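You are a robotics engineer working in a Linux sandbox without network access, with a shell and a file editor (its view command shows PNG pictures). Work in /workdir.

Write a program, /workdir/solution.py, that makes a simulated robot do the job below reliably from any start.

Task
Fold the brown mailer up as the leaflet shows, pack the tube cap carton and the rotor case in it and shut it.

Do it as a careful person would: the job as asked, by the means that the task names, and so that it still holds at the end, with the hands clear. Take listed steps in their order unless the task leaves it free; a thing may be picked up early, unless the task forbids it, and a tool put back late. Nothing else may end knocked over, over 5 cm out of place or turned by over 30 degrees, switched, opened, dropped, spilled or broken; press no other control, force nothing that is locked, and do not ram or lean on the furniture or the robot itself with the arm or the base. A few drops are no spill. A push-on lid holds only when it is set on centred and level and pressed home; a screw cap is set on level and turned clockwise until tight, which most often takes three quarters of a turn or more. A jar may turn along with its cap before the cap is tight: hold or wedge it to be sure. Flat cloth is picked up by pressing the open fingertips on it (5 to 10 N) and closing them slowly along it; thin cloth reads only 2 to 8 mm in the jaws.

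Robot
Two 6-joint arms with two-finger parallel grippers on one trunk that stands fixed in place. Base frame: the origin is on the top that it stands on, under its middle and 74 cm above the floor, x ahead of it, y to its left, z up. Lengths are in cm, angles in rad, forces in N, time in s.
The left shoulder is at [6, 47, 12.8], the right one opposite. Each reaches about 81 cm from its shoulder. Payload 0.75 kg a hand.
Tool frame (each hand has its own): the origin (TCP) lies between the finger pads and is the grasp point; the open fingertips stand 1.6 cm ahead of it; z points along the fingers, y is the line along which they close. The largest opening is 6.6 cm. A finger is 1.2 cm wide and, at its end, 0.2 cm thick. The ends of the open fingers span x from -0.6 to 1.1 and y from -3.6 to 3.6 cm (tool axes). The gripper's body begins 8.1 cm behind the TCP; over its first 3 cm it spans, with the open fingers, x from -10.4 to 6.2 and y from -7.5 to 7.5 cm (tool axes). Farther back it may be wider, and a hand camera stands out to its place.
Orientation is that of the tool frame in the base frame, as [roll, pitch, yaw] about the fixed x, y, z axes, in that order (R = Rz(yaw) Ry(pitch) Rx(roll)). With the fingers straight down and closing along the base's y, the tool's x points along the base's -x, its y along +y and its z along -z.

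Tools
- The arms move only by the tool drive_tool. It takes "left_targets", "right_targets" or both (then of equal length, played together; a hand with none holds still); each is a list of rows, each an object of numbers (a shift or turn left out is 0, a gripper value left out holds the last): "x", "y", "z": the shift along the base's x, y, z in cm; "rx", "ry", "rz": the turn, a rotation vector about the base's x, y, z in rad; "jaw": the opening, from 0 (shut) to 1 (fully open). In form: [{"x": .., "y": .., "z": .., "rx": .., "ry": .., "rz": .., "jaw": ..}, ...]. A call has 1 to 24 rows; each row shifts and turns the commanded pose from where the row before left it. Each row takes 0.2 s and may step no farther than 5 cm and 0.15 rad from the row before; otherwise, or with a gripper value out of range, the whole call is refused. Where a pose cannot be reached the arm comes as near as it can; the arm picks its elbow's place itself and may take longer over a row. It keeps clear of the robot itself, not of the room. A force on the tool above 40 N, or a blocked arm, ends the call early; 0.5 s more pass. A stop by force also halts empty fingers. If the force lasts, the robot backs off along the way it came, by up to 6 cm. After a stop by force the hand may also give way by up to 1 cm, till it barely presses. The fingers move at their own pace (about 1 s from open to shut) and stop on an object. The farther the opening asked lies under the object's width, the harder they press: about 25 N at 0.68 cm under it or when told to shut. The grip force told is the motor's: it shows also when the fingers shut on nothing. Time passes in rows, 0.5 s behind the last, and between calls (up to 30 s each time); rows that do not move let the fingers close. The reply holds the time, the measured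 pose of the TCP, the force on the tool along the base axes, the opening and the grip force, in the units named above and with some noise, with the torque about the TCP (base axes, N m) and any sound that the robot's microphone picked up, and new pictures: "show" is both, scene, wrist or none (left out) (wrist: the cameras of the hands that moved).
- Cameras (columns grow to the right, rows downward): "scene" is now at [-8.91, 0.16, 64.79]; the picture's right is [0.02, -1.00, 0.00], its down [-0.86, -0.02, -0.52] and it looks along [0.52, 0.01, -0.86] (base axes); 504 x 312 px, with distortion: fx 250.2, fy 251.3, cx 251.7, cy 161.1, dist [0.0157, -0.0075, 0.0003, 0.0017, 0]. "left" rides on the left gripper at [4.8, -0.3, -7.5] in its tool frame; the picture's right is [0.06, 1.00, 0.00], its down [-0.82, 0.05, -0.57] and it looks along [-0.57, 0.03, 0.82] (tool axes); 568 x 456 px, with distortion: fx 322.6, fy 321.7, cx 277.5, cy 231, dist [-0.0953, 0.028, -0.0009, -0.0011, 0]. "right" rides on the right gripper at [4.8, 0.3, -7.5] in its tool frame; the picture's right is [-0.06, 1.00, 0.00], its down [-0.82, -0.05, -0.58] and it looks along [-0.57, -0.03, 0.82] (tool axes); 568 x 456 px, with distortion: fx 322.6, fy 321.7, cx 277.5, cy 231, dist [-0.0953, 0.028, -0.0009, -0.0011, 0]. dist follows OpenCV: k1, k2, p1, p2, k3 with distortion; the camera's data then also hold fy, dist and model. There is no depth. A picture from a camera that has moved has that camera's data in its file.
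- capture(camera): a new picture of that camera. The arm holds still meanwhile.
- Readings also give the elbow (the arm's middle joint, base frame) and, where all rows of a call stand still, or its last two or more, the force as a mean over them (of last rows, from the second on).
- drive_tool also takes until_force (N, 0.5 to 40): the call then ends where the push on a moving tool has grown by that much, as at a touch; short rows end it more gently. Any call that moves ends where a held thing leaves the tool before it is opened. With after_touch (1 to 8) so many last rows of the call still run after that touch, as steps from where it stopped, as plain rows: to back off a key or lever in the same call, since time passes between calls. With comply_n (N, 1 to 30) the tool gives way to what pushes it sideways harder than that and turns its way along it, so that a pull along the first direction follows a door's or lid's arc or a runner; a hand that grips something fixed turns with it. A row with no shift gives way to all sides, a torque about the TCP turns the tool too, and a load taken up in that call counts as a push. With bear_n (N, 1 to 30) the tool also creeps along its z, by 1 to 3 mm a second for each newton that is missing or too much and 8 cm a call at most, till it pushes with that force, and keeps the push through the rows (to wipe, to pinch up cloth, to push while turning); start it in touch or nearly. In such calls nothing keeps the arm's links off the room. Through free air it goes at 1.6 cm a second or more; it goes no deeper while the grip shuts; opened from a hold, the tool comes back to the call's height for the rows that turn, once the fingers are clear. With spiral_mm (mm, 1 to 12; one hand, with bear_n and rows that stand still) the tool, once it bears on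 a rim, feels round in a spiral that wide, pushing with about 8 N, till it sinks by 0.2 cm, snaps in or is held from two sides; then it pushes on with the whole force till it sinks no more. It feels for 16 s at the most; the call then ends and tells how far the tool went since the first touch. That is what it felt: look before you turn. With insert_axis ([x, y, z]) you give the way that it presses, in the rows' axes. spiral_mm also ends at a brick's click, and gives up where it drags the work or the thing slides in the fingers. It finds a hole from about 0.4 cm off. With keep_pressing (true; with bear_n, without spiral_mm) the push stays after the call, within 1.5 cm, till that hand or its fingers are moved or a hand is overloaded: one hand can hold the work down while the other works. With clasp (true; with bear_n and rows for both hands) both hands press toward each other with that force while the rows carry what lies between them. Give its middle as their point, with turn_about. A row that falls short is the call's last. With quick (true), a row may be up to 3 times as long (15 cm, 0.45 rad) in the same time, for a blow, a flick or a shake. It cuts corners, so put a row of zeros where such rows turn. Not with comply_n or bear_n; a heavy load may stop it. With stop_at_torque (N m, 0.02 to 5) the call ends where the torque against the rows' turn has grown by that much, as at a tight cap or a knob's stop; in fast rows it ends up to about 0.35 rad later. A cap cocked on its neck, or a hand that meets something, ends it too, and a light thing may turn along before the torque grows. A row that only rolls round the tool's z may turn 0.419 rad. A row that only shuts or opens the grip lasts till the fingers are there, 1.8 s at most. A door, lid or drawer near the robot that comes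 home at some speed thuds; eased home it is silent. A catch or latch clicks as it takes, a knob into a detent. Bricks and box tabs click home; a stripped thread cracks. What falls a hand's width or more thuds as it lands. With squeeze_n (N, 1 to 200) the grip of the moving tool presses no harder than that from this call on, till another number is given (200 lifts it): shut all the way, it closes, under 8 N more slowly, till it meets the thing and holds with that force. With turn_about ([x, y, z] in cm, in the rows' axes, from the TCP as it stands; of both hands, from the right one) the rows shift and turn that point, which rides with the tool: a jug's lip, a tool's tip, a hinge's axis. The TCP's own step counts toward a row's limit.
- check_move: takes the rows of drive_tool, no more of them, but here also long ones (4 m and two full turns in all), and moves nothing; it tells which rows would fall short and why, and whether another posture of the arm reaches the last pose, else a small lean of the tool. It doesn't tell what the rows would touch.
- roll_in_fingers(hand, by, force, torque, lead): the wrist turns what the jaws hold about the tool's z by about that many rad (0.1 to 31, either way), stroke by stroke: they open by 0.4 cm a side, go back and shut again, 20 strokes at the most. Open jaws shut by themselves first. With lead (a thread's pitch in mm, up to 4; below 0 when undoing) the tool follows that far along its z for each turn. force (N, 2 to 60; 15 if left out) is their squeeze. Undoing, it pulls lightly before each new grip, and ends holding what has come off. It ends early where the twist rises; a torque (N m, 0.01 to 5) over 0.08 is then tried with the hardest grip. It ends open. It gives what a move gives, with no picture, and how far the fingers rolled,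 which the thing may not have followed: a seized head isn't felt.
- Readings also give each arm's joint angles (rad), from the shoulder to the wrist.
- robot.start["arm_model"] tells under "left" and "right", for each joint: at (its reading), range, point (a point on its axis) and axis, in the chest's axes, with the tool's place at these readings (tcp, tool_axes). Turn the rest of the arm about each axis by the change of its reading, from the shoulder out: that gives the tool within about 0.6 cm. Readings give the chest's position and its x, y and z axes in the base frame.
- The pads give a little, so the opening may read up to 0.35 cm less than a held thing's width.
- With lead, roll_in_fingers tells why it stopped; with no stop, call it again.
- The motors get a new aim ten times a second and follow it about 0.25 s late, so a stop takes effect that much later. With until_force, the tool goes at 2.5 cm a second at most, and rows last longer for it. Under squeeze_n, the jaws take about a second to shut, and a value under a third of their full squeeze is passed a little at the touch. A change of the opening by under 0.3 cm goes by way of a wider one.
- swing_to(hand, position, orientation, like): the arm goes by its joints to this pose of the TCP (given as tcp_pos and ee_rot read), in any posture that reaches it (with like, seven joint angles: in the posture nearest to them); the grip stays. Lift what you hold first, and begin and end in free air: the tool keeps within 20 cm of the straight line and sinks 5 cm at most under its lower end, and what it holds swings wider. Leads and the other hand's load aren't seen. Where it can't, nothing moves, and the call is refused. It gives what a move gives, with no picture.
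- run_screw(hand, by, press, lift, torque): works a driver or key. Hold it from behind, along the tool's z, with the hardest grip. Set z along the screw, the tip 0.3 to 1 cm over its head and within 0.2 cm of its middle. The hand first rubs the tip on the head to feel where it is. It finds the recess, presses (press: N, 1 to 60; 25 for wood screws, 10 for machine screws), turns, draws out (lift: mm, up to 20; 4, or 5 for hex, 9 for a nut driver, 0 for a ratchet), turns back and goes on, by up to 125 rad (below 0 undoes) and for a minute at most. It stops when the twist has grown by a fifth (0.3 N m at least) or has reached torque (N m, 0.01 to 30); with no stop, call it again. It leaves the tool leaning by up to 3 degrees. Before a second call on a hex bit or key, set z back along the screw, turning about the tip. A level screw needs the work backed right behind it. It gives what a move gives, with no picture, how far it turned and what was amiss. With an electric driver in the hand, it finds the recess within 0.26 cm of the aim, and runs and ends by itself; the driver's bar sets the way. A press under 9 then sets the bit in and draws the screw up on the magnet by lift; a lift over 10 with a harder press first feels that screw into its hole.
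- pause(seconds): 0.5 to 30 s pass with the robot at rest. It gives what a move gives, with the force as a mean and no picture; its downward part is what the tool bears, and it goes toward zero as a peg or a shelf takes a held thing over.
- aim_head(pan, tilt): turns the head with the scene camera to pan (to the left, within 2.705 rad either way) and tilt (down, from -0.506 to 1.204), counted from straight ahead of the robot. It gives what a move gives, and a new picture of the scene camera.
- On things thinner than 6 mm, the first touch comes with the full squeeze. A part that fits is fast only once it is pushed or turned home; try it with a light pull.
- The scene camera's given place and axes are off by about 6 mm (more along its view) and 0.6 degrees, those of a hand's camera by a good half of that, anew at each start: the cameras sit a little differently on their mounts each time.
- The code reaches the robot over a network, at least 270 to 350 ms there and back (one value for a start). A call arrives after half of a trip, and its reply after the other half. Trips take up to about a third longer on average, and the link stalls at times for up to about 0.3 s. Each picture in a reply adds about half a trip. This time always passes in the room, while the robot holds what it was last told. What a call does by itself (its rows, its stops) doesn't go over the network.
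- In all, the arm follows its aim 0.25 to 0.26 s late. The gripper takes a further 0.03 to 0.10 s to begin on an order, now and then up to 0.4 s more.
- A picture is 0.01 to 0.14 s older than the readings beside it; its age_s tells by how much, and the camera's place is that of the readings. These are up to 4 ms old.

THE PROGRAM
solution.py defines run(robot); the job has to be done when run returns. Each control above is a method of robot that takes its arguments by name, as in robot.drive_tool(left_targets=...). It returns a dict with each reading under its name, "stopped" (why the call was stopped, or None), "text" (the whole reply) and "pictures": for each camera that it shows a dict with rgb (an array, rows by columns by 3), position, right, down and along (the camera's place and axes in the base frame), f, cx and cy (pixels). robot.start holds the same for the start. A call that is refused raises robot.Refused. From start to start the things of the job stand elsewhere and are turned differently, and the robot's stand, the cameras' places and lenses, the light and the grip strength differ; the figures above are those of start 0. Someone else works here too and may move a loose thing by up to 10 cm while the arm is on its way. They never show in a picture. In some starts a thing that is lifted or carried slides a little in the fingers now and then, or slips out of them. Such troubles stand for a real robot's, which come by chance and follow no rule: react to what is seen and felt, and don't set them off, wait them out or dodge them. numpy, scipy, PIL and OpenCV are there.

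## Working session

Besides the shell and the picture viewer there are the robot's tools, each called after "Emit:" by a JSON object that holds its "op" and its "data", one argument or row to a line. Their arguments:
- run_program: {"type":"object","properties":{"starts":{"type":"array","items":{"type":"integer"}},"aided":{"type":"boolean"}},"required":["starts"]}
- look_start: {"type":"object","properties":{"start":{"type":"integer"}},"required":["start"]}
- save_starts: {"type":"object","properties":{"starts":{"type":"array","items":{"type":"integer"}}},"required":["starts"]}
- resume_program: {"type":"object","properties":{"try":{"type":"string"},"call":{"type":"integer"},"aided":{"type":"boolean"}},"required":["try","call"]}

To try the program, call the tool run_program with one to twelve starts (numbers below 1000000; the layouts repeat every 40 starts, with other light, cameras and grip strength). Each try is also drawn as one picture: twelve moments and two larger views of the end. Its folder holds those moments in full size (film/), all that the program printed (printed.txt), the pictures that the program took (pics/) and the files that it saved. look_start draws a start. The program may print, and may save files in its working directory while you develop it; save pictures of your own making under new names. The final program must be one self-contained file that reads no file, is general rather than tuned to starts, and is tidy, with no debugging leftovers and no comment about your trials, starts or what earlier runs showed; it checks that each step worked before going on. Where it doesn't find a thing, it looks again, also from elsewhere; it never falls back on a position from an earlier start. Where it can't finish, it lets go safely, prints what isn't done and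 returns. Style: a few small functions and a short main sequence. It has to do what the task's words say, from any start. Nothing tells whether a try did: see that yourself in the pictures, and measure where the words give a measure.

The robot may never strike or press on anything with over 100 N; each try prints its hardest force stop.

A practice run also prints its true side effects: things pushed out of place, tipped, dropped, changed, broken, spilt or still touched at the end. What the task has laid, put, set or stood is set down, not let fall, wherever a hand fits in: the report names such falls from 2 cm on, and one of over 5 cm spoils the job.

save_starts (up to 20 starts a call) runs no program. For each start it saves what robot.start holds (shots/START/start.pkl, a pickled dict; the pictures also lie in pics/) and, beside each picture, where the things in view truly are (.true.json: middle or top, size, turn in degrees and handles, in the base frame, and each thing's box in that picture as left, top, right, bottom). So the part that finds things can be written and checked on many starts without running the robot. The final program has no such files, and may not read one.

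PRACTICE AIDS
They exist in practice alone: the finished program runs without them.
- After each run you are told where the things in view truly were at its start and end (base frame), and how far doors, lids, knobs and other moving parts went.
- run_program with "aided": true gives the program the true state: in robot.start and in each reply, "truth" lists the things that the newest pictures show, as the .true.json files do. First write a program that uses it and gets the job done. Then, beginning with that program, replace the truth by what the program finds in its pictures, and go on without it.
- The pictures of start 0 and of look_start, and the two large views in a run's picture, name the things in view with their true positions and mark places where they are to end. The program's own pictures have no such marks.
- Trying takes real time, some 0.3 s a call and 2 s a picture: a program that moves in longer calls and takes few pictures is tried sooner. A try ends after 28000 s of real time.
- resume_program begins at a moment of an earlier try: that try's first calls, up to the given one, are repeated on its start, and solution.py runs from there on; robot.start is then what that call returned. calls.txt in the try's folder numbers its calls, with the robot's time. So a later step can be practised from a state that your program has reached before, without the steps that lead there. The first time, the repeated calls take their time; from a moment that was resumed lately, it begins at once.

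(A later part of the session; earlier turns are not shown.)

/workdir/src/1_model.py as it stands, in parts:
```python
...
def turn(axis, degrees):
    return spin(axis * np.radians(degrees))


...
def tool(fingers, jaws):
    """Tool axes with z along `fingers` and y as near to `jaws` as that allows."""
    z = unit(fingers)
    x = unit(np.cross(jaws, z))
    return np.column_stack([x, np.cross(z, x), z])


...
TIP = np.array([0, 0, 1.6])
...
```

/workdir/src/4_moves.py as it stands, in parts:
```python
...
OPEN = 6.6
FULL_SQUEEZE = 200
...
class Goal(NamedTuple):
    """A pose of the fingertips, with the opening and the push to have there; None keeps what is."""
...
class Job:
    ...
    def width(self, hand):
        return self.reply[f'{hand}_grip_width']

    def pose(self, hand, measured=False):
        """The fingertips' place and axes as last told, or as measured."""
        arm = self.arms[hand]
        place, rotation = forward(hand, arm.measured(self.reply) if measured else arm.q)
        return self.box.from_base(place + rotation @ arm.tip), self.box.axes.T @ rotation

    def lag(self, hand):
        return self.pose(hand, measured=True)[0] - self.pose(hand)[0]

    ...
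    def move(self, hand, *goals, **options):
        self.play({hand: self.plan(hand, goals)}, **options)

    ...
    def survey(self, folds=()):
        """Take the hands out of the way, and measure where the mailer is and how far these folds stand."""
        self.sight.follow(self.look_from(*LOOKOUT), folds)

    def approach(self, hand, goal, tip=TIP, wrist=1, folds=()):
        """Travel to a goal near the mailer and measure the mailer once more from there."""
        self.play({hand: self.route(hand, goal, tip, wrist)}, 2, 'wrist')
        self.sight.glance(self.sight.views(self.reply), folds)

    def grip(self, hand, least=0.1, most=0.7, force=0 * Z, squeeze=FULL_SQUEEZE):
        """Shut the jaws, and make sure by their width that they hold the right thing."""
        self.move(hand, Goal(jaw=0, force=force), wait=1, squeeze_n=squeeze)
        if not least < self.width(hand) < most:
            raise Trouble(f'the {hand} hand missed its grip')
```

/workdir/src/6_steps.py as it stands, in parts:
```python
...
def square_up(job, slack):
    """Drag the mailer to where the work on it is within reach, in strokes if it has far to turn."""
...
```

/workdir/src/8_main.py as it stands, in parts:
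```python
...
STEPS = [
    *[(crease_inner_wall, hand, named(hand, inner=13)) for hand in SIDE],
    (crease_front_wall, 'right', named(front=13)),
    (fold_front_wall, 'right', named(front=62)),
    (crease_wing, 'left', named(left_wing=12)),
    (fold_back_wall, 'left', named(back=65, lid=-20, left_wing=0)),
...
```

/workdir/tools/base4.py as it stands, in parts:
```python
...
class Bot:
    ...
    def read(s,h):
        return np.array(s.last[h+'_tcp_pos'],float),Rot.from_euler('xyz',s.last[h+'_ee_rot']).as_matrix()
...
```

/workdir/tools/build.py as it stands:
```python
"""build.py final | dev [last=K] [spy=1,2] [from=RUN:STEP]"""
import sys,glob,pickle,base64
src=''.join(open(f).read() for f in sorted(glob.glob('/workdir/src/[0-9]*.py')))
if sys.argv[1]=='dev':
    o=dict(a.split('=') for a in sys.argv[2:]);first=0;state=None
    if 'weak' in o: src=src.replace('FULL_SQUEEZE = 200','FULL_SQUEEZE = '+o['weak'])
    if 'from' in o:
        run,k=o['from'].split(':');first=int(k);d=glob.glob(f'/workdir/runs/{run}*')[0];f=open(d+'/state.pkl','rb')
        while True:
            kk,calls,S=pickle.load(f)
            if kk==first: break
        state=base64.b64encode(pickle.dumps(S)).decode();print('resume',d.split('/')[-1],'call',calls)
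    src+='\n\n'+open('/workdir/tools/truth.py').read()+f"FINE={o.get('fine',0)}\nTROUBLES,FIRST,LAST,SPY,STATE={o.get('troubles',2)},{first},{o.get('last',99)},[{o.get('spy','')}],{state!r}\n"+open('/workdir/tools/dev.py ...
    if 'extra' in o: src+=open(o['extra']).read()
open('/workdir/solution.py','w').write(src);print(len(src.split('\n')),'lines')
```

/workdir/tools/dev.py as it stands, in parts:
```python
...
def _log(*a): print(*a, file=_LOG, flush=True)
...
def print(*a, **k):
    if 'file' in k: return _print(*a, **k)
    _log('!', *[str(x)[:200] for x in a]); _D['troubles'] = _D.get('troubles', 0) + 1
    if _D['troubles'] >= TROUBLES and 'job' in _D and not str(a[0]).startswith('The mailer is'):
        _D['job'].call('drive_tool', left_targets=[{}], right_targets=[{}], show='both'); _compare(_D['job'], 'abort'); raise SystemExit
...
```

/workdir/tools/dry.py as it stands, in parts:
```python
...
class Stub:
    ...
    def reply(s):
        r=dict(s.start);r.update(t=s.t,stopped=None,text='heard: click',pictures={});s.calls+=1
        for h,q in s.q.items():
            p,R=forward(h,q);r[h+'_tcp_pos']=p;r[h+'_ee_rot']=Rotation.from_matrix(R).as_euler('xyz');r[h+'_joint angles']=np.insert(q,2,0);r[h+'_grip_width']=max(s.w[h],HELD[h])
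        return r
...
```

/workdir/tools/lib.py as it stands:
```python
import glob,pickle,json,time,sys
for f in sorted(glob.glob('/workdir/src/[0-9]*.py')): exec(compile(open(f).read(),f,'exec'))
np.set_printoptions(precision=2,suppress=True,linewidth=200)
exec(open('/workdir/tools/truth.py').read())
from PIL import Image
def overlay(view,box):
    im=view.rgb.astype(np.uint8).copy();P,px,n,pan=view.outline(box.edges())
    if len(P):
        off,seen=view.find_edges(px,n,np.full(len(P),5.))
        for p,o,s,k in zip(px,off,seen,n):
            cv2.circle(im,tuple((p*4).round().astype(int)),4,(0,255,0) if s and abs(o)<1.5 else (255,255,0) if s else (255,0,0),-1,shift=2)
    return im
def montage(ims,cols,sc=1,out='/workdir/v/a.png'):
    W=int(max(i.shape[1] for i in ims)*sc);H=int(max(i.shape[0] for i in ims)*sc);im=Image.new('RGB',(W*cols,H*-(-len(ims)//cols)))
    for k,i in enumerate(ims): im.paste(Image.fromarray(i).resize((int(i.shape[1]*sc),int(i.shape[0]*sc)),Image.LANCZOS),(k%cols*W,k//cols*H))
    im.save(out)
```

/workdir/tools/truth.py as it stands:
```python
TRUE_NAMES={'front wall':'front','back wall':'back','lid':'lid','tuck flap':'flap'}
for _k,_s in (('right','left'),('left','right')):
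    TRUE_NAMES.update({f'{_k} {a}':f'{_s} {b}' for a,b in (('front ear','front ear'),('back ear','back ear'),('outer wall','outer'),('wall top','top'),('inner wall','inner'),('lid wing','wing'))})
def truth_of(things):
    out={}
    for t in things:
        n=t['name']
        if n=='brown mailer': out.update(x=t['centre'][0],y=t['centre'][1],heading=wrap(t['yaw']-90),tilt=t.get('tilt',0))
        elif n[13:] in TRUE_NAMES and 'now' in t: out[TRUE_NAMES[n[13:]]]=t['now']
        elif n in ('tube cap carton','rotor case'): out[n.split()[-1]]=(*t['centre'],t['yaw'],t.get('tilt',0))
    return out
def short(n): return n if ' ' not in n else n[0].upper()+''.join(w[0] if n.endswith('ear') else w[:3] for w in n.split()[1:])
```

Emit:
{"op": "run_program", "data": {
  "starts": [6,56,63,0,59,54],
  "aided": true
}}

```text
start 6: the program ran to its end; ended at 475 s after 178 calls; force stops 1, the hardest at 40 N; side effects: none; picture: runs/073_start6/film.png
truly, at the start (base frame, cm): brown mailer middle [24.6, 4.0, 0.2], turned 75.0 degrees; tube cap carton middle [1.7, 22.1, 0.9], turned 12.0 degrees; brown mailer inside top [24.2, 4.1, 0.3], turned 75.0 degrees; rotor case middle [27.3, -23.2, 0.9], turned -112.0 degrees; brown mailer left front ear middle [29.6, -8.0, 0.2], turned to -0.0 degrees (shut 90.0, open 0.0); brown mailer front wall middle [32.4, 1.9, 0.2], turned to 0.0 degrees (shut 90.0, open 0.0); brown mailer left outer wall middle [21.6, -6.9, 0.2], turned to -0.0 degrees (shut 90.0, open 0.0); brown mailer left wall top middle [20.8, -10.1, 0.2], turned to -0.0 degrees (shut 90.0, open 0.0); brown mailer right front ear middle [35.0, 11.8, 0.2], turned to -0.0 degrees (shut 90.0, open 0.0); brown mailer right outer wall middle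 [27.6, 14.9, 0.2], turned to -0.0 degrees (shut 90.0, open 0.0); brown mailer left inner wall middle [19.9, -13.1, 0.2], turned to -0.0 degrees (shut 90.0, open 0.0); brown mailer right wall top middle [28.5, 18.1, 0.2], turned to -0.0 degrees (shut 90.0, open 0.0); brown mailer right inner wall middle [29.3, 21.2, 0.2], turned to -0.0 degrees (shut 90.0, open 0.0); brown mailer right back ear middle [19.6, 16.0, 0.2], turned to 0.0 degrees (shut 90.0, open 0.0); brown mailer left back ear middle [14.2, -3.8, 0.2], turned to 0.0 degrees (shut 90.0, open 0.0); brown mailer back wall middle [16.8, 6.2, 0.2], turned to -0.0 degrees (shut 90.0, open 0.0)
truly, at the end (base frame, cm): brown mailer middle [22.4, 0.0, 0.2], turned 90.0 degrees; tube cap carton middle [1.7, 22.3, 0.9], turned 12.0 degrees; brown mailer inside top [22.0, 0.0, 0.3], turned 90.0 degrees; rotor case middle [26.3, -29.8, 0.9], turned -179.0 degrees; brown mailer left inner wall middle [22.3, -17.8, 0.2], turned to -0.0 degrees (shut 90.0, open 0.0); brown mailer left wall top middle [22.3, -14.6, 0.2], turned to 0.4 degrees (shut 90.0, open 0.0); brown mailer right inner wall middle [22.5, 17.8, 0.2], turned to 0.0 degrees (shut 90.0, open 0.0); brown mailer right wall top middle [22.5, 14.6, 0.2], turned to 0.6 degrees (shut 90.0, open 0.0); brown mailer left outer wall middle [22.4, -11.3, 0.2], turned to -0.0 degrees (shut 90.0, open 0.0); brown mailer right front ear middle [30.4, 10.2, 0.2], turned to 1.0 degrees (shut 90.0, open 0.0); brown mailer left front ear middle [30.3, -10.3, 0.2], turned to 1.2 degrees (shut 90.0, open 0.0); brown mailer right outer wall middle [22.5, 11.3, 0.2], turned to 0.0 degrees (shut 90.0, open 0.0); brown mailer left back ear middle [14.4, -10.2, 0.2], turned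 to 0.6 degrees (shut 90.0, open 0.0); brown mailer right back ear middle [14.5, 10.3, 0.2], turned to 0.5 degrees (shut 90.0, open 0.0); brown mailer front wall middle [30.5, 0.0, 0.2], turned to 0.4 degrees (shut 90.0, open 0.0); brown mailer left lid wing middle [6.3, -9.2, 0.2], turned to 0.4 degrees (shut 90.0, open 0.0)
truly, parts that move: brown mailer left front ear turns from 90 (shut) to 0 (open) degrees: -0 at the start, -0 to 1.4 on the way, 1.2 at the end; brown mailer front wall turns from 90 (shut) to 0 (open) degrees: 0 at the start, -1.4 to 14.5 on the way, 0.4 at the end; brown mailer left outer wall turns from 90 (shut) to 0 (open) degrees: -0 at the start, -0.1 to 0.5 on the way, -0 at the end; brown mailer left wall top turns from 90 (shut) to 0 (open) degrees: -0 at the start, -0 to 0.5 on the way, 0.4 at the end; brown mailer right front ear turns from 90 (shut) to 0 (open) degrees: -0 at the start, -0 to 1.2 on the way, 1 at the end; brown mailer right outer wall turns from 90 (shut) to 0 (open) degrees: -0 at the start, -0.1 to 0.4 on the way, 0 at the end; brown mailer left inner wall turns from 90 (shut) to 0 (open) degrees: -0 at the start, -0.2 to -0 on the way, -0 at the end; brown mailer right wall top turns from 90 (shut) to 0 (open) degrees: -0 at the start, -0 to 0.6 on the way, 0.6 at the end

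start 56: the program ran to its end; ended at 452 s after 168 calls; force stops 0; side effects: none; picture: runs/073_start56/film.png
truly, at the start (base frame, cm): brown mailer middle [20.3, 2.5, 0.2], turned 67.0 degrees; tube cap carton middle [15.6, 34.1, 0.9], turned -115.0 degrees; brown mailer inside top [19.9, 2.6, 0.3], turned 67.0 degrees; rotor case middle [12.9, -31.9, 0.9], turned -129.0 degrees; brown mailer right inner wall middle [27.3, 18.8, 0.2], turned to -0.0 degrees (shut 90.0, open 0.0); brown mailer left front ear middle [23.6, -10.1, 0.2], turned to -0.0 degrees (shut 90.0, open 0.0); brown mailer front wall middle [27.7, -0.7, 0.2], turned to 0.0 degrees (shut 90.0, open 0.0); brown mailer right wall top middle [26.0, 15.9, 0.2], turned to -0.0 degrees (shut 90.0, open 0.0); brown mailer right front ear middle [31.6, 8.8, 0.2], turned to -0.0 degrees (shut 90.0, open 0.0); brown mailer right outer wall middle [24.7, 12.9, 0.2], turned to -0.0 degrees (shut 90.0, open 0.0); brown mailer left outer wall middle [15.9, -7.9, 0.2], turned to -0.0 degrees (shut 90.0, open 0.0); brown mailer left wall top middle [14.6, -10.9, 0.2], turned to -0.0 degrees (shut 90.0, open 0.0); brown mailer right back ear middle [17.0, 15.0, 0.2], turned to 0.0 degrees (shut 90.0, open 0.0); brown mailer left inner wall middle [13.4, -13.9, 0.2], turned to -0.0 degrees (shut 90.0, open 0.0); brown mailer left back ear middle [9.0, -3.8, 0.2], turned to 0.0 degrees (shut 90.0, open 0.0); brown mailer back wall middle [12.8, 5.7, 0.2], turned to -0.0 degrees (shut 90.0, open 0.0)
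truly, at the end (base frame, cm): brown mailer middle [22.4, 0.0, 0.2], turned 91.0 degrees; tube cap carton middle [19.9, 28.9, 0.9], turned -116.0 degrees; brown mailer inside top [22.0, 0.0, 0.3], turned 91.0 degrees; rotor case middle [12.9, -31.6, 0.9], turned -129.0 degrees; brown mailer left inner wall middle [22.6, -17.8, 0.2], turned to -0.1 degrees (shut 90.0, open 0.0); brown mailer right inner wall middle [22.2, 17.8, 0.2], turned to -0.1 degrees (shut 90.0, open 0.0); brown mailer right wall top middle [22.2, 14.6, 0.2], turned to 0.6 degrees (shut 90.0, open 0.0); brown mailer left wall top middle [22.6, -14.6, 0.2], turned to 0.4 degrees (shut 90.0, open 0.0); brown mailer right front ear middle [30.2, 10.3, 0.2], turned to 0.8 degrees (shut 90.0, open 0.0); brown mailer right outer wall middle [22.2, 11.3, 0.2], turned to 0.0 degrees (shut 90.0, open 0.0); brown mailer left back ear middle [14.5, -10.4, 0.2], turned to 0.6 degrees (shut 90.0, open 0.0); brown mailer left outer wall middle [22.5, -11.3, 0.2], turned to -0.0 degrees (shut 90.0, open 0.0); brown mailer left lid wing middle [6.4, -9.6, 0.2], turned to 0.4 degrees (shut 90.0, open 0.0); brown mailer right back ear middle [14.3, 10.1, 0.2], turned to 0.3 degrees (shut 90.0, open 0.0); brown mailer front wall middle [30.4, 0.1, 0.2], turned to 0.1 degrees (shut 90.0, open 0.0); brown mailer left front ear middle [30.5, -10.2, 0.2], turned to 1.1 degrees (shut 90.0, open 0.0)
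truly, parts that move: brown mailer right inner wall turns from 90 (shut) to 0 (open) degrees: -0 at the start, -0.1 to -0 on the way, -0.1 at the end; brown mailer left front ear turns from 90 (shut) to 0 (open) degrees: -0 at the start, -0 to 1.4 on the way, 1.1 at the end; brown mailer front wall turns from 90 (shut) to 0 (open) degrees: 0 at the start, -1.4 to 15.4 on the way, 0.1 at the end; brown mailer right wall top turns from 90 (shut) to 0 (open) degrees: -0 at the start, -0 to 0.9 on the way, 0.6 at the end; brown mailer right front ear turns from 90 (shut) to 0 (open) degrees: -0 at the start, -0 to 0.9 on the way, 0.8 at the end; brown mailer right outer wall turns from 90 (shut) to 0 (open) degrees: -0 at the start, -0.1 to 0.3 on the way, 0 at the end; brown mailer left outer wall turns from 90 (shut) to 0 (open) degrees: -0 at the start, -0.1 to 0.5 on the way, -0 at the end; brown mailer left wall top turns from 90 (shut) to 0 (open) degrees: -0 at the start, -0 to 1.2 on the way, 0.4 at the end

start 63: the program ran to its end; ended at 522 s after 200 calls; force stops 0; side effects: none; picture: runs/073_start63/film.png
truly, at the start (base frame, cm): brown mailer middle [14.8, -7.1, 0.2], turned -86.0 degrees; tube cap carton middle [22.7, -36.1, 0.9], turned -113.0 degrees; brown mailer inside top [15.2, -7.1, 0.3], turned -86.0 degrees; rotor case middle [12.6, 24.0, 0.9], turned -139.0 degrees; brown mailer left lid wing middle [30.1, 3.4, 0.2], turned to 0.0 degrees (shut 90.0, open 0.0); brown mailer lid middle [30.8, -5.9, 0.2], turned to -0.0 degrees (shut 90.0, open 0.0); brown mailer left back ear middle [22.0, 3.7, 0.2], turned to 0.0 degrees (shut 90.0, open 0.0); brown mailer back wall middle [22.9, -6.5, 0.2], turned to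 -0.0 degrees (shut 90.0, open 0.0); brown mailer tuck flap middle [38.3, -5.4, 0.2], turned to -0.0 degrees (shut 90.0, open 0.0); brown mailer right lid wing middle [31.5, -15.3, 0.2], turned to 0.0 degrees (shut 90.0, open 0.0); brown mailer left outer wall middle [13.9, 4.2, 0.2], turned to -0.0 degrees (shut 90.0, open 0.0); mailer leaflet middle [50.9, -8.7, 13.3], turned -92.0 degrees; brown mailer left wall top middle [13.7, 7.5, 0.2], turned to -0.0 degrees (shut 90.0, open 0.0); brown mailer right back ear middle [23.4, -16.7, 0.2], turned to 0.0 degrees (shut 90.0, open 0.0); brown mailer left inner wall middle [13.5, 10.6, 0.2], turned to -0.0 degrees (shut 90.0, open 0.0); brown mailer right outer wall middle [15.6, -18.4, 0.2], turned to -0.0 degrees (shut 90.0, open 0.0)
truly, at the end (base frame, cm): brown mailer middle [22.8, 0.4, 0.2], turned 91.0 degrees; tube cap carton middle [22.4, -35.9, 0.9], turned -114.0 degrees; brown mailer inside top [22.4, 0.4, 0.3], turned 91.0 degrees; rotor case middle [23.0, 33.4, 0.9], turned 180.0 degrees; brown mailer right inner wall middle [22.4, 18.2, 0.2], turned to -0.1 degrees (shut 90.0, open 0.0); brown mailer left inner wall middle [23.3, -17.4, 0.2], turned to -0.2 degrees (shut 90.0, open 0.0); brown mailer left wall top middle [23.2, -14.2, 0.2], turned to 0.5 degrees (shut 90.0, open 0.0); brown mailer right wall top middle [22.5, 15.0, 0.2], turned to 0.7 degrees (shut 90.0, open 0.0); brown mailer left front ear middle [31.1, -9.6, 0.2], turned to 1.0 degrees (shut 90.0, open 0.0); brown mailer left outer wall middle [23.1, -10.9, 0.2], turned to -0.0 degrees (shut 90.0, open 0.0); brown mailer right outer wall middle [22.6, 11.7, 0.2], turned to -0.0 degrees (shut 90.0, open 0.0); brown mailer right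 front ear middle [30.5, 10.9, 0.2], turned to 1.0 degrees (shut 90.0, open 0.0); mailer leaflet middle [50.9, -8.7, 13.3], turned -92.0 degrees; brown mailer left back ear middle [15.1, -10.0, 0.2], turned to 0.7 degrees (shut 90.0, open 0.0); brown mailer right back ear middle [14.6, 10.5, 0.2], turned to 0.5 degrees (shut 90.0, open 0.0); brown mailer front wall middle [30.9, 0.6, 0.2], turned to 0.2 degrees (shut 90.0, open 0.0)
truly, parts that move: brown mailer left lid wing turns from 90 (shut) to 0 (open) degrees: 0 at the start, 0 to 0.4 on the way, 0.4 at the end; brown mailer lid turns from 90 (shut) to 0 (open) degrees: -0 at the start, -0 to 0.1 on the way, 0 at the end; brown mailer left back ear turns from 90 (shut) to 0 (open) degrees: 0 at the start, 0 to 0.7 on the way, 0.7 at the end; brown mailer back wall turns from 90 (shut) to 0 (open) degrees: -0 at the start, -0.1 to 0.1 on the way, 0 at the end; brown mailer tuck flap turns from 90 (shut) to 0 (open) degrees: -0 at the start, -0 to -0 on the way, -0 at the end; brown mailer right lid wing turns from 90 (shut) to 0 (open) degrees: 0 at the start, 0 to 0.4 on the way, 0.4 at the end; brown mailer left outer wall turns from 90 (shut) to 0 (open) degrees: -0 at the start, -0.1 to 0.7 on the way, -0 at the end; brown mailer left wall top turns from 90 (shut) to 0 (open) degrees: -0 at the start, -0 to 1 on the way, 0.5 at the end

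start 0: the program ran to its end; ended at 432 s after 169 calls; force stops 1, the hardest at 45 N; side effects: none; picture: runs/073_start0/film.png
truly, at the start (base frame, cm): brown mailer middle [15.8, 2.7, 0.2], turned 126.0 degrees; tube cap carton middle [18.4, 31.3, 0.9], turned 28.0 degrees; brown mailer inside top [15.5, 2.5, 0.3], turned 126.0 degrees; rotor case middle [13.3, -26.3, 0.9], turned -7.0 degrees; brown mailer left inner wall middle [26.2, -11.6, 0.2], turned to -0.0 degrees (shut 90.0, open 0.0); brown mailer left front ear middle [28.2, -0.9, 0.2], turned to -0.0 degrees (shut 90.0, open 0.0); brown mailer left wall top middle [24.4, -9.1, 0.2], turned to -0.0 degrees (shut 90.0, open 0.0); brown mailer left outer wall middle [22.4, -6.4, 0.2], turned to -0.0 degrees (shut 90.0, open 0.0); brown mailer left back ear middle [15.4, -10.2, 0.2], turned to 0.0 degrees (shut 90.0, open 0.0); brown mailer front wall middle [22.3, 7.5, 0.2], turned to 0.0 degrees (shut 90.0, open 0.0); brown mailer back wall middle [9.2, -2.0, 0.2], turned to -0.0 degrees (shut 90.0, open 0.0); brown mailer right front ear middle [16.2, 15.7, 0.2], turned to -0.0 degrees (shut 90.0, open 0.0); brown mailer left lid wing middle [8.3, -14.3, 0.2], turned to 0.0 degrees (shut 90.0, open 0.0); brown mailer lid middle [2.8, -6.7, 0.2], turned to -0.0 degrees (shut 90.0, open 0.0); brown mailer right outer wall middle [9.1, 11.9, 0.2], turned to -0.0 degrees (shut 90.0, open 0.0); brown mailer right wall top middle [7.2, 14.5, 0.2], turned to -0.0 degrees (shut 90.0, open 0.0)
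truly, at the end (base frame, cm): brown mailer middle [22.6, -0.1, 0.2], turned 92.0 degrees; tube cap carton middle [22.7, 26.2, 0.9], turned 28.0 degrees; brown mailer inside top [22.2, -0.1, 0.3], turned 92.0 degrees; rotor case middle [13.6, -26.6, 0.9], turned -4.0 degrees; brown mailer left inner wall middle [23.1, -17.8, 0.2], turned to -0.1 degrees (shut 90.0, open 0.0); brown mailer left wall top middle [23.0, -14.6, 0.2], turned to 0.5 degrees (shut 90.0, open 0.0); brown mailer left back ear middle [14.9, -10.6, 0.2], turned to 0.3 degrees (shut 90.0, open 0.0); brown mailer left outer wall middle [22.9, -11.4, 0.2], turned to -0.0 degrees (shut 90.0, open 0.0); brown mailer left lid wing middle [6.8, -9.9, 0.2], turned to 0.2 degrees (shut 90.0, open 0.0); brown mailer left front ear middle [30.8, -10.0, 0.2], turned to 0.5 degrees (shut 90.0, open 0.0); brown mailer back wall middle [14.5, -0.3, 0.2], turned to 0.0 degrees (shut 90.0, open 0.0); brown mailer right inner wall middle [22.0, 17.7, 0.2], turned to -0.1 degrees (shut 90.0, open 0.0); brown mailer lid middle [6.5, -0.6, 0.2], turned to -0.0 degrees (shut 90.0, open 0.0); brown mailer right wall top middle [22.1, 14.5, 0.2], turned to 0.6 degrees (shut 90.0, open 0.0); brown mailer right front ear middle [30.2, 10.4, 0.2], turned to 0.7 degrees (shut 90.0, open 0.0); brown mailer right outer wall middle [22.2, 11.2, 0.2], turned to 0.0 degrees (shut 90.0, open 0.0)
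truly, parts that move: brown mailer left inner wall turns from 90 (shut) to 0 (open) degrees: -0 at the start, -0.1 to -0 on the way, -0.1 at the end; brown mailer left front ear turns from 90 (shut) to 0 (open) degrees: -0 at the start, -0 to 0.5 on the way, 0.5 at the end; brown mailer left wall top turns from 90 (shut) to 0 (open) degrees: -0 at the start, -0 to 0.9 on the way, 0.5 at the end; brown mailer left outer wall turns from 90 (shut) to 0 (open) degrees: -0 at the start, -0.1 to 0.2 on the way, -0 at the end; brown mailer left back ear turns from 90 (shut) to 0 (open) degrees: 0 at the start, 0 to 0.3 on the way, 0.3 at the end; brown mailer front wall turns from 90 (shut) to 0 (open) degrees: 0 at the start, 0 to 12.8 on the way, 0.4 at the end; brown mailer back wall turns from 90 (shut) to 0 (open) degrees: -0 at the start, -0.1 to 0.1 on the way, 0 at the end; brown mailer right front ear turns from 90 (shut) to 0 (open) degrees: -0 at the start, -0 to 0.7 on the way, 0.7 at the end

start 59: the program ran to its end; ended at 443 s after 166 calls; force stops 0; side effects: none; picture: runs/073_start59/film.png
truly, at the start (base frame, cm): brown mailer middle [13.2, 2.3, 0.2], turned 92.0 degrees; tube cap carton middle [18.2, 34.1, 0.9], turned -81.0 degrees; brown mailer inside top [12.8, 2.2, 0.3], turned 92.0 degrees; rotor case middle [7.0, -33.0, 0.9], turned 152.0 degrees; brown mailer left front ear middle [21.5, -7.7, 0.2], turned to -0.0 degrees (shut 90.0, open 0.0); brown mailer right front ear middle [20.7, 12.8, 0.2], turned to -0.0 degrees (shut 90.0, open 0.0); brown mailer front wall middle [21.2, 2.6, 0.2], turned to 0.0 degrees (shut 90.0, open 0.0); brown mailer left wall top middle [13.7, -12.3, 0.2], turned to -0.0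 degrees (shut 90.0, open 0.0); brown mailer left inner wall middle [13.8, -15.5, 0.2], turned to -0.0 degrees (shut 90.0, open 0.0); brown mailer left outer wall middle [13.6, -9.0, 0.2], turned to -0.0 degrees (shut 90.0, open 0.0); brown mailer right outer wall middle [12.7, 13.5, 0.2], turned to -0.0 degrees (shut 90.0, open 0.0); brown mailer right wall top middle [12.6, 16.8, 0.2], turned to -0.0 degrees (shut 90.0, open 0.0); brown mailer right inner wall middle [12.5, 20.0, 0.2], turned to -0.0 degrees (shut 90.0, open 0.0); brown mailer left back ear middle [5.6, -8.3, 0.2], turned to 0.0 degrees (shut 90.0, open 0.0); brown mailer right back ear middle [4.8, 12.2, 0.2], turned to 0.0 degrees (shut 90.0, open 0.0); brown mailer back wall middle [5.0, 1.9, 0.2], turned to -0.0 degrees (shut 90.0, open 0.0)
truly, at the end (base frame, cm): brown mailer middle [22.4, -0.3, 0.2], turned 89.0 degrees; tube cap carton middle [18.3, 34.1, 0.9], turned -81.0 degrees; brown mailer inside top [22.0, -0.2, 0.3], turned 89.0 degrees; rotor case middle [7.8, -26.1, 0.9], turned 152.0 degrees; brown mailer left inner wall middle [22.1, -18.0, 0.2], turned to -0.2 degrees (shut 90.0, open 0.0); brown mailer left back ear middle [14.3, -10.3, 0.2], turned to 0.7 degrees (shut 90.0, open 0.0); brown mailer left lid wing middle [6.2, -9.3, 0.2], turned to 0.2 degrees (shut 90.0, open 0.0); brown mailer right inner wall middle [22.8, 17.5, 0.2], turned to 0.0 degrees (shut 90.0, open 0.0); brown mailer left wall top middle [22.1, -14.8, 0.2], turned to 0.4 degrees (shut 90.0, open 0.0); brown mailer right wall top middle [22.7, 14.3, 0.2], turned to 0.6 degrees (shut 90.0, open 0.0); brown mailer right front ear middle [30.6, 9.8, 0.2], turned to 0.7 degrees (shut 90.0, open 0.0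); brown mailer right outer wall middle [22.6, 11.0, 0.2], turned to 0.0 degrees (shut 90.0, open 0.0); brown mailer left outer wall middle [22.2, -11.5, 0.2], turned to -0.0 degrees (shut 90.0, open 0.0); brown mailer right back ear middle [14.7, 10.1, 0.2], turned to 0.5 degrees (shut 90.0, open 0.0); brown mailer lid middle [6.4, 0.1, 0.2], turned to -0.0 degrees (shut 90.0, open 0.0); brown mailer back wall middle [14.3, -0.1, 0.2], turned to 0.0 degrees (shut 90.0, open 0.0)
truly, parts that move: brown mailer left front ear turns from 90 (shut) to 0 (open) degrees: -0 at the start, -0 to 1.7 on the way, 1.2 at the end; brown mailer right front ear turns from 90 (shut) to 0 (open) degrees: -0 at the start, -0 to 0.8 on the way, 0.7 at the end; brown mailer front wall turns from 90 (shut) to 0 (open) degrees: 0 at the start, -14 to 14.2 on the way, 0 at the end; brown mailer left wall top turns from 90 (shut) to 0 (open) degrees: -0 at the start, -0 to 1.1 on the way, 0.4 at the end; brown mailer left inner wall turns from 90 (shut) to 0 (open) degrees: -0 at the start, -0.2 to -0 on the way, -0.2 at the end; brown mailer left outer wall turns from 90 (shut) to 0 (open) degrees: -0 at the start, -0.3 to 0.6 on the way, -0 at the end; brown mailer right outer wall turns from 90 (shut) to 0 (open) degrees: -0 at the start, -0.1 to 0.6 on the way, 0 at the end; brown mailer right wall top turns from 90 (shut) to 0 (open) degrees: -0 at the start, -0 to 1 on the way, 0.6 at the end

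start 54: the program ran to its end; ended at 456 s after 168 calls; force stops 0; side effects: none; picture: runs/073_start54/film.png
truly, at the start (base frame, cm): brown mailer middle [23.1, 2.1, 0.2], turned 123.0 degrees; tube cap carton middle [24.4, 36.1, 0.9], turned 9.0 degrees; brown mailer inside top [22.7, 1.9, 0.3], turned 123.0 degrees; rotor case middle [5.0, -33.6, 0.9], turned 49.0 degrees; brown mailer left wall top middle [31.0, -10.2, 0.2], turned to -0.0 degrees (shut 90.0, open 0.0); brown mailer left front ear middle [35.3, -2.2, 0.2], turned to -0.0 degrees (shut 90.0, open 0.0); brown mailer left outer wall middle [29.2, -7.4, 0.2], turned to -0.0 degrees (shut 90.0, open 0.0); brown mailer left inner wall middle [32.7, -12.9, 0.2], turned to -0.0 degrees (shut 90.0, open 0.0); brown mailer left back ear middle [21.9, -10.8, 0.2], turned to 0.0 degrees (shut 90.0, open 0.0); brown mailer front wall middle [29.8, 6.5, 0.2], turned to 0.0 degrees (shut 90.0, open 0.0); brown mailer back wall middle [16.2, -2.3, 0.2], turned to -0.0 degrees (shut 90.0, open 0.0); brown mailer right front ear middle [24.2, 15.0, 0.2], turned to -0.0 degrees (shut 90.0, open 0.0); brown mailer left lid wing middle [14.6, -14.5, 0.2], turned to 0.0 degrees (shut 90.0, open 0.0); brown mailer lid middle [9.6, -6.6, 0.2], turned to -0.0 degrees (shut 90.0, open 0.0); brown mailer right outer wall middle [16.9, 11.6, 0.2], turned to -0.0 degrees (shut 90.0, open 0.0); brown mailer right back ear middle [10.8, 6.4, 0.2], turned to 0.0 degrees (shut 90.0, open 0.0)
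truly, at the end (base frame, cm): brown mailer middle [21.9, 0.2, 0.2], turned 90.0 degrees; tube cap carton middle [24.5, 36.2, 0.9], turned 9.0 degrees; brown mailer inside top [21.5, 0.2, 0.3], turned 90.0 degrees; rotor case middle [4.5, -26.5, 0.9], turned 49.0 degrees; brown mailer left lid wing middle [5.8, -9.0, 0.2], turned to 0.4 degrees (shut 90.0, open 0.0); brown mailer right inner wall middle [22.0, 18.0, 0.2], turned to -0.1 degrees (shut 90.0, open 0.0); brown mailer left back ear middle [13.9, -10.0, 0.2], turned to 0.8 degrees (shut 90.0, open 0.0); brown mailer right wall top middle [22.0, 14.8, 0.2], turned to 0.6 degrees (shut 90.0, open 0.0); brown mailer left inner wall middle [21.8, -17.6, 0.2], turned to -0.1 degrees (shut 90.0, open 0.0); brown mailer right front ear middle [29.9, 10.4, 0.2], turned to 0.9 degrees (shut 90.0, open 0.0); brown mailer right outer wall middle [22.0, 11.5, 0.2], turned to -0.0 degrees (shut 90.0, open 0.0); brown mailer left wall top middle [21.8, -14.4, 0.2], turned to 0.3 degrees (shut 90.0, open 0.0); brown mailer left outer wall middle [21.8, -11.1, 0.2], turned to -0.0 degrees (shut 90.0, open 0.0); brown mailer right back ear middle [14.0, 10.5, 0.2], turned to 0.1 degrees (shut 90.0, open 0.0); brown mailer lid middle [5.9, 0.3, 0.2], turned to -0.0 degrees (shut 90.0, open 0.0); brown mailer front wall middle [30.0, 0.2, 0.2], turned to 0.1 degrees (shut 90.0, open 0.0)
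truly, parts that move: brown mailer left wall top turns from 90 (shut) to 0 (open) degrees: -0 at the start, -0 to 0.3 on the way, 0.3 at the end; brown mailer left front ear turns from 90 (shut) to 0 (open) degrees: -0 at the start, -0 to 1.3 on the way, 1.2 at the end; brown mailer left outer wall turns from 90 (shut) to 0 (open) degrees: -0 at the start, -0 to 0.5 on the way, -0 at the end; brown mailer left inner wall turns from 90 (shut) to 0 (open) degrees: -0 at the start, -0.1 to -0 on the way, -0.1 at the end; brown mailer left back ear turns from 90 (shut) to 0 (open) degrees: 0 at the start, 0 to 0.8 on the way, 0.8 at the end; brown mailer front wall turns from 90 (shut) to 0 (open) degrees: 0 at the start, -2.7 to 13.1 on the way, 0.1 at the end; brown mailer back wall turns from 90 (shut) to 0 (open) degrees: -0 at the start, -0.2 to -0 on the way, 0 at the end; brown mailer right front ear turns from 90 (shut) to 0 (open) degrees: -0 at the start, -0 to 1.1 on the way, 0.9 at the end
```

```bash
cd /workdir; for d in runs/073*; do echo $d; grep "TRIAL\|PICK" $d/log.txt | sort -s -k2,2 | sed 's/  TRIAL //; s/tilt //g; s/wall //g' | cut -c1-110; done
```

```text
runs/073_start0
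A level -2.6 w 5.71 5.71 F22 | 6.4 6.3 w 5.68 | 12.9 12.8 w 5.68
A level -2.8 w 5.65 5.65 F22 | 6.3 6.1 w 5.63 | 13.0 12.8 w 5.63
B level -0.1 w 6.21 6.21 F18 | 5.8 0.1 w 4.35 | 12.2 0.1 w 1.48
B level -0.1 w 5.19 5.19 F17 | 5.5 0.1 w 3.33 | 12.2 0.1 w 0.00
C level -0.2 w 6.23 4.87 F16 | 5.8 0.0 w 2.35 | 11.8 0.1 w 0.00
C level -0.5 w 6.12 4.58 F17 | 5.7 0.1 w 2.00 | 12.1 0.1 w 0.00
D level -0.4 w 5.71 5.71 F16 | 5.9 0.1 w 4.06 | 12.1 0.1 w 1.57
D level -0.3 w 4.90 4.90 F14 | 5.7 0.0 w 3.25 | 12.1 0.0 w 0.55
E level -0.2 w 5.92 4.64 F19 | 5.5 0.1 w 0.93 | 11.9 0.1 w 0.00
E level -0.3 w 6.44 5.60 F20 | 5.6 0.0 w 1.45 | 11.7 0.0 w 0.00
F the right hand missed its grip
F the right hand missed its grip
  PICKED carton [23.32 26.16  0.   27.12]
  PICK case stopped in row 7 (right hand): the force on the tool passed its limit at 45 N (the readings are fr
runs/073_start54
A level -3.1 w 5.78 5.78 F18 | 6.2 6.1 w 5.66 | 12.9 12.7 w 5.66
A level -3.1 w 6.00 6.00 F18 | 6.1 6.2 w 5.89 | 12.8 13.1 w 5.86
B the right hand missed its grip
B level -3.4 w 5.58 5.58 F17 | 6.4 6.2 w 5.57 | 12.8 12.4 w 5.57
C level -3.2 w 5.54 4.86 F18 | 6.0 6.2 w 4.86 | 12.6 12.8 w 4.85
C level -0.4 w 6.38 4.61 F13 | 5.8 0.0 w 1.98 | 12.1 0.0 w 0.00
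D the right hand missed its grip
D the right hand missed its grip
E level -6.1 w 6.27 6.06 F20 | 6.8 6.6 w 5.90 | 13.2 12.6 w 5.74
E level -6.0 w 6.06 5.98 F21 | 6.7 6.1 w 5.66 | 13.0 12.5 w 5.66
F the right hand missed its grip
F the right hand missed its grip
  PICKED carton [25.12 35.88  0.    9.72]
  PICKED case [  4.88 -26.6    0.    48.84]
runs/073_start56
A level -2.4 w 5.73 5.73 F19 | 6.1 6.2 w 5.73 | 12.5 12.6 w 5.70
A level -2.7 w 5.64 5.64 F22 | 6.4 6.4 w 5.64 | 12.8 12.6 w 5.64
B level -0.1 w 4.95 4.95 F19 | 5.7 0.1 w 3.24 | 12.2 0.1 w 0.00
B the right hand missed its grip
C level -0.3 w 6.42 4.14 F16 | 5.6 0.1 w 1.74 | 12.1 0.1 w 0.00
C level -2.6 w 5.82 5.61 F19 | 6.2 6.4 w 5.61 | 12.6 12.8 w 5.61
D the right hand missed its grip
D level -0.5 w 5.04 5.04 F16 | 5.9 0.1 w 3.30 | 12.3 0.1 w 0.06
E level -5.7 w 6.36 5.73 F27 | 6.6 7.5 w 5.70 | 13.2 14.1 w 5.70
E level -0.5 w 6.03 4.14 F16 | 5.6 0.0 w 1.59 | 11.8 0.1 w 0.00
F level -5.7 w 6.42 6.42 F22 | 6.3 8.1 w 6.39 | 12.9 15.4 w 6.36
F the right hand missed its grip
  PICKED carton [20.12 28.52  0.   63.84]
  PICKED case [ 12.32 -31.8    0.    50.28]
runs/073_start59
A level -5.9 w 5.98 5.98 F23 | 6.3 6.8 w 5.90 | 13.2 13.7 w 5.86
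A level -6.0 w 5.98 5.98 F22 | 6.1 6.8 w 5.95 | 13.0 13.7 w 5.88
B the right hand missed its grip
B level -6.0 w 6.05 6.05 F19 | 6.3 7.5 w 5.95 | 13.0 14.2 w 5.90
C level -5.7 w 5.98 5.95 F18 | 6.6 7.3 w 5.83 | 13.1 13.3 w 5.71
C level -3.2 w 5.45 4.70 F17 | 5.8 0.1 w 2.35 | 12.1 -0.0 w 0.00
D the right hand missed its grip
D level -3.7 w 5.78 5.78 F17 | 6.0 0.0 w 4.30 | 12.5 0.0 w 1.39
E level -6.0 w 6.00 5.86 F25 | 6.7 7.7 w 5.83 | 13.2 13.8 w 5.71
E level -4.6 w 6.41 6.38 F24 | 6.1 -0.1 w 4.80 | 12.3 -0.0 w 2.11
F level -6.3 w 5.76 5.76 F19 | 6.1 7.8 w 5.74 | 12.8 14.2 w 5.71
F level -3.8 w 5.52 5.52 F17 | 5.9 -1.5 w 4.03 | 12.3 -1.4 w 1.49
  PICKED carton [ 18.08  34.52   0.   -79.8 ]
  PICKED case [  8.28 -26.     0.   -27.6 ]
runs/073_start6
A level -3.0 w 5.71 5.71 F19 | 6.1 5.8 w 5.69 | 12.6 12.3 w 5.68
A level -2.9 w 5.71 5.71 F19 | 6.2 5.9 w 5.70 | 12.4 12.1 w 5.67
B the right hand missed its grip
B the right hand missed its grip
C level -2.8 w 5.65 5.15 F19 | 6.1 6.4 w 5.07 | 12.5 0.0 w 4.81
C level -6.3 w 5.77 5.74 F19 | 6.2 6.8 w 5.70 | 12.8 13.3 w 5.69
D the right hand missed its grip
D the right hand missed its grip
E level -5.9 w 6.36 5.78 F24 | 6.4 7.7 w 5.73 | 13.1 14.2 w 5.69
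E level -6.1 w 5.90 5.87 F21 | 6.6 6.9 w 5.69 | 12.7 13.1 w 5.59
F level -5.9 w 5.64 5.64 F21 | 6.1 7.7 w 5.63 | 12.9 13.9 w 5.62
F stopped in row 3 (right hand): the force on the tool passed its limit at 40 N (the readings are from after t
F level -6.2 w 5.90 5.90 F18 | 6.3 8.6 w 5.84 | 12.8 14.5 w 5.68
  PICKED carton [ 1.76 22.12  0.   12.12]
  PICKED case [ 26.   -30.     0.     0.48]
runs/073_start63
A level -2.4 w 5.85 5.85 F20 | 6.4 6.0 w 5.70 | 12.6 12.2 w 5.70
A level -2.5 w 5.97 5.97 F20 | 6.2 6.7 w 5.94 | 13.0 13.5 w 5.91
B the right hand missed its grip
B level -2.4 w 5.70 5.70 F20 | 6.4 6.3 w 5.70 | 12.8 12.6 w 5.70
C level -2.6 w 6.00 5.61 F20 | 6.0 6.2 w 5.58 | 12.8 12.9 w 5.58
C level -0.3 w 5.85 3.99 F16 | 5.7 0.1 w 1.17 | 12.0 0.0 w 0.00
D the right hand missed its grip
D level 0.1 w 6.45 6.45 F19 | 5.9 0.1 w 4.65 | 12.5 0.1 w 2.07
E level -2.9 w 5.61 5.28 F21 | 6.2 6.1 w 5.16 | 12.9 12.8 w 5.16
E level -0.1 w 6.42 5.46 F21 | 5.7 0.1 w 2.46 | 11.9 0.1 w 0.03
F the right hand missed its grip
F the right hand missed its grip
  PICKED carton [ 22.12 -36.32   0.    65.28]
  PICKED case [23.08 33.08  0.   -0.48]
```

```bash
cd /workdir && cat > /tmp/a.py <<'EOF'
exec(open('/workdir/tools/lib.py').read())
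for run in ('071_start56','071_start63','069_start6','069_start0','069_start9'):
    out=[]
    for f in sorted(glob.glob(f'/workdir/runs/{run}/snap*.pkl'))[15:45]:
        S=pickle.load(open(f,'rb'));T=truth_of(S['reply'].get('truth',[]))
        if 'front' in T and (not out or abs(out[-1][1]-T['front'])>.05): out.append((f[-7:-4],T['front']))
        if T.get('front',0)>12: break
    print(run,out)
EOF
python3 /tmp/a.py; grep -B12 -A3 "PICK case" runs/073_start0/log.txt | cut -c1-200
```

```text
071_start56 [('016', 0.1), ('024', 3.3), ('028', 3.4), ('030', 21.4)]
071_start63 [('016', 0.0), ('025', 0.1), ('036', 0.2), ('039', 18.5)]
069_start6 [('016', 0.1)]
069_start0 [('016', 0.1), ('027', 20.2)]
069_start9 [('016', 0.1), ('024', 20.0)]
  PICKED carton [23.32 26.16  0.   27.12]
161 412s look_from<find_items l[6.7 20.9 19. ] lag[-0.1 -0.1 -0. ] F3 w6.58 r[6.1 -21.1 19. ] lag[0.1 -0. 0.1] F1 w6.61 
   item case left 0.69 [ 12.8 -26.6   0.  167.4] err -0.50,-0.30,-6 z0.9 tilt 0
   item case right 0.00 [ 26.  -54.    0.  -24.5] err 12.66,-27.74,-17 z0.9 tilt 0
   item case scene 0.93 [ 13.1 -26.1   0.   -9.1] err -0.22,0.22,-2 z0.9 tilt 0
162 417s pick r[-9.9 -26. 9.6] lag[0.1 0.1 -0.1] F4 w6.61 
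   item case right 1.00 [ 12.8 -26.    0.   -8.2] err -0.54,0.34,-1 z0.9 tilt 0
163 420s pick r[-10.2 -25.8 0.6] lag[0.2 0.1 -0. ] F3 w6.61 
164 422s grip<pick r[-10.2 -25.8 0.6] lag[0.1 0.1 -0.1] F4 w4.32 
165 424s pick r[-10.2 -25.8 3.6] lag[0.2 0.2 0.2] F1 w1.04 stopped in row 4 (right hand): the held thing left the tool; the commanded pose is now the measured one
166 426s pick l[6.7 20.9 19. ] lag[-0. 0. -0.1] F3 w6.58 r[-10.2 -25.8 3.6] lag[-0.1 -0.1 -0.1] F4 w0.00 
167 428s put r[-10.2 -25.8 0.6] lag[-0. 0.2 1.2] F6 w0.00 stopped in row 7 (right hand): the force on the tool passed its limit at 45 N (the readings are from after the stop); the commanded pose is no
  PICK case stopped in row 7 (right hand): the force on the tool passed its limit at 45 N (the readings are from after the stop); the commanded pose is now the measured one
168 430s release<let_go l[6.6 22.4 26.5] lag[-0. 0. -0.1] F5 w6.58 
169 432s release<let_go r[-9.5 -25.8 9.8] lag[-0. -0.2 -0.1] F3 w2.00 
```

```bash
cd /workdir && sed -n 70,100p tools/dev.py; cat > tools/x_crease.py <<'EOF'
def trial(job, name, chunks, dl=0, squeeze=9.5, press=14):
    hand, edge, outward, length, flip = 'right', np.array([11.14, -3, 0]), U, 5.75, 1
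    jaw, press = OPEN, -press * Z
    spot = edge - (jaw - 0.66) * outward + 0.3 * Z
    def tilted(angle): return turn(np.cross(outward, Z), angle) @ tool(-Z, -flip * outward)
    job.approach(hand, Goal(spot + 5 * Z, tilted(-5.5), jaw), TIP + flip * jaw / 2 * V)
    job.move(hand, Goal(spot + Z), Goal(spot, force=-5 * Z, stride=0.4), wait=2)
    point, axes = job.pose(hand, measured=True)
    job.move(hand, Goal(axes=tilted(1), force=-8 * Z), wait=2)
    step = point[2] - flip * jaw * axes[2, 1] - job.pose(hand, measured=True)[0][2]
    level = np.degrees(step / jaw) - 0.1
    for tries_left in (3, 2, 1, 0):
        job.move(hand, Goal(spot, tilted(level + dl), force=press), wait=0)
        job.grip(hand, length - 0.9, jaw + 0.2, press, squeeze)
        miss = job.width(hand) - length + 0.02
        if abs(miss) < 0.13 or not tries_left: break
        above, spot = spot + 0.5 * Z, spot + 0.7 * miss * outward
        job.move(hand, Goal(jaw=jaw, force=-8 * Z), Goal(above), Goal(spot + 0.5 * Z))
    _log(f'  TRIAL {name} level {level:.1f} w {job.width(hand):.2f}')
    job.arms[hand].tip = TIP + flip * job.width(hand) / 2 * V
    spot = job.pose(hand)[0] + job.lag(hand) * [1, 1, 0]
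    for angles in chunks:
        job.move(hand, *[Goal(spot, tilted(level + angle), force=press) for angle in angles], wait=0, show='wrist')
        T = truth_of(job.reply.get('truth', []))
        tilt = np.degrees(np.arcsin(-flip * job.pose(hand, True)[1][2, 1])) - level
        _log(f"  TRIAL   tilt {tilt:.1f} wall {T.get('front', -99):.1f} w {job.width(hand):.2f} lag {job.lag(hand)} F {np.array(job.reply['right_contact_force'])} x {T.get('x')}")
        if job.width(hand) < 4: break
    ok = job.width(hand) > 4
    job.move(hand, Goal(jaw=min(OPEN, job.width(hand) + 0.5), force=press), Goal(spot + 0.3 * Z), Goal(spot + 3 * Z), Goal(spot + 8 * Z, tilted(20)), wait=0, squeeze_n=FULL_SQUEEZE)
    job.survey(['front']); _log('  TRIAL   set', truth_of(job.reply['truth']).get('front'))
    if ok: raise SystemExit
    square_up(job, 1.5)
def crease_front_wall(job, hand):
    trial(job, 'real', [np.r_[0.6, 1.5, 3:52:4]])
    trial(job, 'chunks', [[0.6, 1.5, 3, 7, 11], [14], [17], [20], [24], [28], [32, 36], [40, 44], [48, 51]])
    raise SystemExit
STEPS[2] = (crease_front_wall, *STEPS[2][1:])
EOF
python3 tools/build.py dev extra=tools/x_crease.py troubles=99 from=069_start6:2
```

```text
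    _log(f"== {k} {step.__name__} {subject} from call {_D['calls']} t={job.reply['t']:.0f} clock {time.strftime('%H:%M:%S')}")
    _D['spy'] = k in SPY; globals()['ROWS_PER_CALL'] = (FINE or 8) if k in SPY else 24
    _attempt0(job, step, subject, least)
_calibrate0 = calibrate
def calibrate(job):
    _D['job'] = job
    if not STATE: return _calibrate0(job)
    S = pickle.loads(base64.b64decode(STATE)); job.box.state.update(S['box']); job.packed = S['packed']; _D.update(S['D'], troubles=0)
    job.sight.errors, job.sight.table, job.sight.covariance = S['errors'], S['table'], np.zeros((len(S['errors']) + len(S['box']),) * 2)
    for h, a in job.arms.items(): vars(a).update(S['arms'][h])
_run0 = run
def run(robot):
    try: _run0(robot)
    except SystemExit: pass
    _log('== end', time.strftime('%H:%M:%S'))
resume 069_start6 call 54
1545 lines
```

Emit:
{"op": "resume_program", "data": {
  "try": "069_start6",
  "call": 54,
  "aided": true
}}

```text
start 6: the program ran to its end; ended at 236 s after 24 calls; force stops 0; side effects: none; picture: runs/074_start6/film.png
truly, at the start (base frame, cm): brown mailer middle [24.6, 4.0, 0.2], turned 75.0 degrees; tube cap carton middle [1.7, 22.1, 0.9], turned 12.0 degrees; brown mailer inside top [24.2, 4.1, 0.3], turned 75.0 degrees; rotor case middle [27.3, -23.2, 0.9], turned -112.0 degrees; brown mailer left front ear middle [29.6, -8.0, 0.2], turned to -0.0 degrees (shut 90.0, open 0.0); brown mailer front wall middle [32.4, 1.9, 0.2], turned to 0.0 degrees (shut 90.0, open 0.0); brown mailer left outer wall middle [21.6, -6.9, 0.2], turned to -0.0 degrees (shut 90.0, open 0.0); brown mailer left wall top middle [20.8, -10.1, 0.2], turned to -0.0 degrees (shut 90.0, open 0.0); brown mailer right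 front ear middle [35.0, 11.8, 0.2], turned to -0.0 degrees (shut 90.0, open 0.0); brown mailer right outer wall middle [27.6, 14.9, 0.2], turned to -0.0 degrees (shut 90.0, open 0.0); brown mailer left inner wall middle [19.9, -13.1, 0.2], turned to -0.0 degrees (shut 90.0, open 0.0); brown mailer right wall top middle [28.5, 18.1, 0.2], turned to -0.0 degrees (shut 90.0, open 0.0); brown mailer right inner wall middle [29.3, 21.2, 0.2], turned to -0.0 degrees (shut 90.0, open 0.0); brown mailer right back ear middle [19.6, 16.0, 0.2], turned to 0.0 degrees (shut 90.0, open 0.0); brown mailer left back ear middle [14.2, -3.8, 0.2], turned to 0.0 degrees (shut 90.0, open 0.0); brown mailer back wall middle [16.8, 6.2, 0.2], turned to -0.0 degrees (shut 90.0, open 0.0)
truly, at the end (base frame, cm): brown mailer middle [23.4, -0.4, 0.2], turned 87.0 degrees; tube cap carton middle [1.7, 22.1, 0.9], turned 12.0 degrees; brown mailer inside top [23.0, -0.4, 0.3], turned 87.0 degrees; rotor case middle [26.3, -30.0, 0.9], turned -179.0 degrees; brown mailer right inner wall middle [24.3, 17.2, 1.1], turned to 19.1 degrees (shut 90.0, open 0.0); brown mailer left inner wall middle [22.5, -18.0, 1.1], turned to 18.1 degrees (shut 90.0, open 0.0); brown mailer right wall top middle [24.1, 14.2, 0.2], turned to -0.4 degrees (shut 90.0, open 0.0); brown mailer left wall top middle [22.6, -15.0, 0.2], turned to -0.5 degrees (shut 90.0, open 0.0); brown mailer left front ear middle [30.8, -11.0, 0.3], turned to 0.1 degrees (shut 90.0, open 0.0); brown mailer left outer wall middle [22.8, -11.7, 0.2], turned to 0.2 degrees (shut 90.0, open 0.0); brown mailer right outer wall middle [23.9, 10.9, 0.2], turned to 0.1 degrees (shut 90.0, open 0.0); brown mailer right front ear middle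 [31.8, 9.4, 0.3], turned to 0.0 degrees (shut 90.0, open 0.0); brown mailer right back ear middle [15.9, 10.2, 0.2], turned to 0.0 degrees (shut 90.0, open 0.0); brown mailer left back ear middle [14.9, -10.2, 0.2], turned to 0.1 degrees (shut 90.0, open 0.0); brown mailer front wall middle [31.4, -0.8, 0.3], turned to 3.1 degrees (shut 90.0, open 0.0); brown mailer right lid wing middle [7.8, 9.8, 0.2], turned to 0.1 degrees (shut 90.0, open 0.0)
truly, parts that move: brown mailer left front ear turns from 90 (shut) to 0 (open) degrees: -0 at the start, -0 to 0.1 on the way, 0.1 at the end; brown mailer front wall turns from 90 (shut) to 0 (open) degrees: 0 at the start, 0 to 18.9 on the way, 3.1 at the end; brown mailer left outer wall turns from 90 (shut) to 0 (open) degrees: -0 at the start, -0.2 to 0.2 on the way, 0.2 at the end; brown mailer left wall top turns from 90 (shut) to 0 (open) degrees: -0 at the start, -0.5 to 0.6 on the way, -0.5 at the end; brown mailer right front ear turns from 90 (shut) to 0 (open) degrees: -0 at the start, -0 to -0 on the way, 0 at the end; brown mailer right outer wall turns from 90 (shut) to 0 (open) degrees: -0 at the start, -0.2 to 0.2 on the way, 0.1 at the end; brown mailer left inner wall turns from 90 (shut) to 0 (open) degrees: -0 at the start, -0 to 45.2 on the way, 18.1 at the end; brown mailer right wall top turns from 90 (shut) to 0 (open) degrees: -0 at the start, -0.7 to 0.6 on the way, -0.4 at the end
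```

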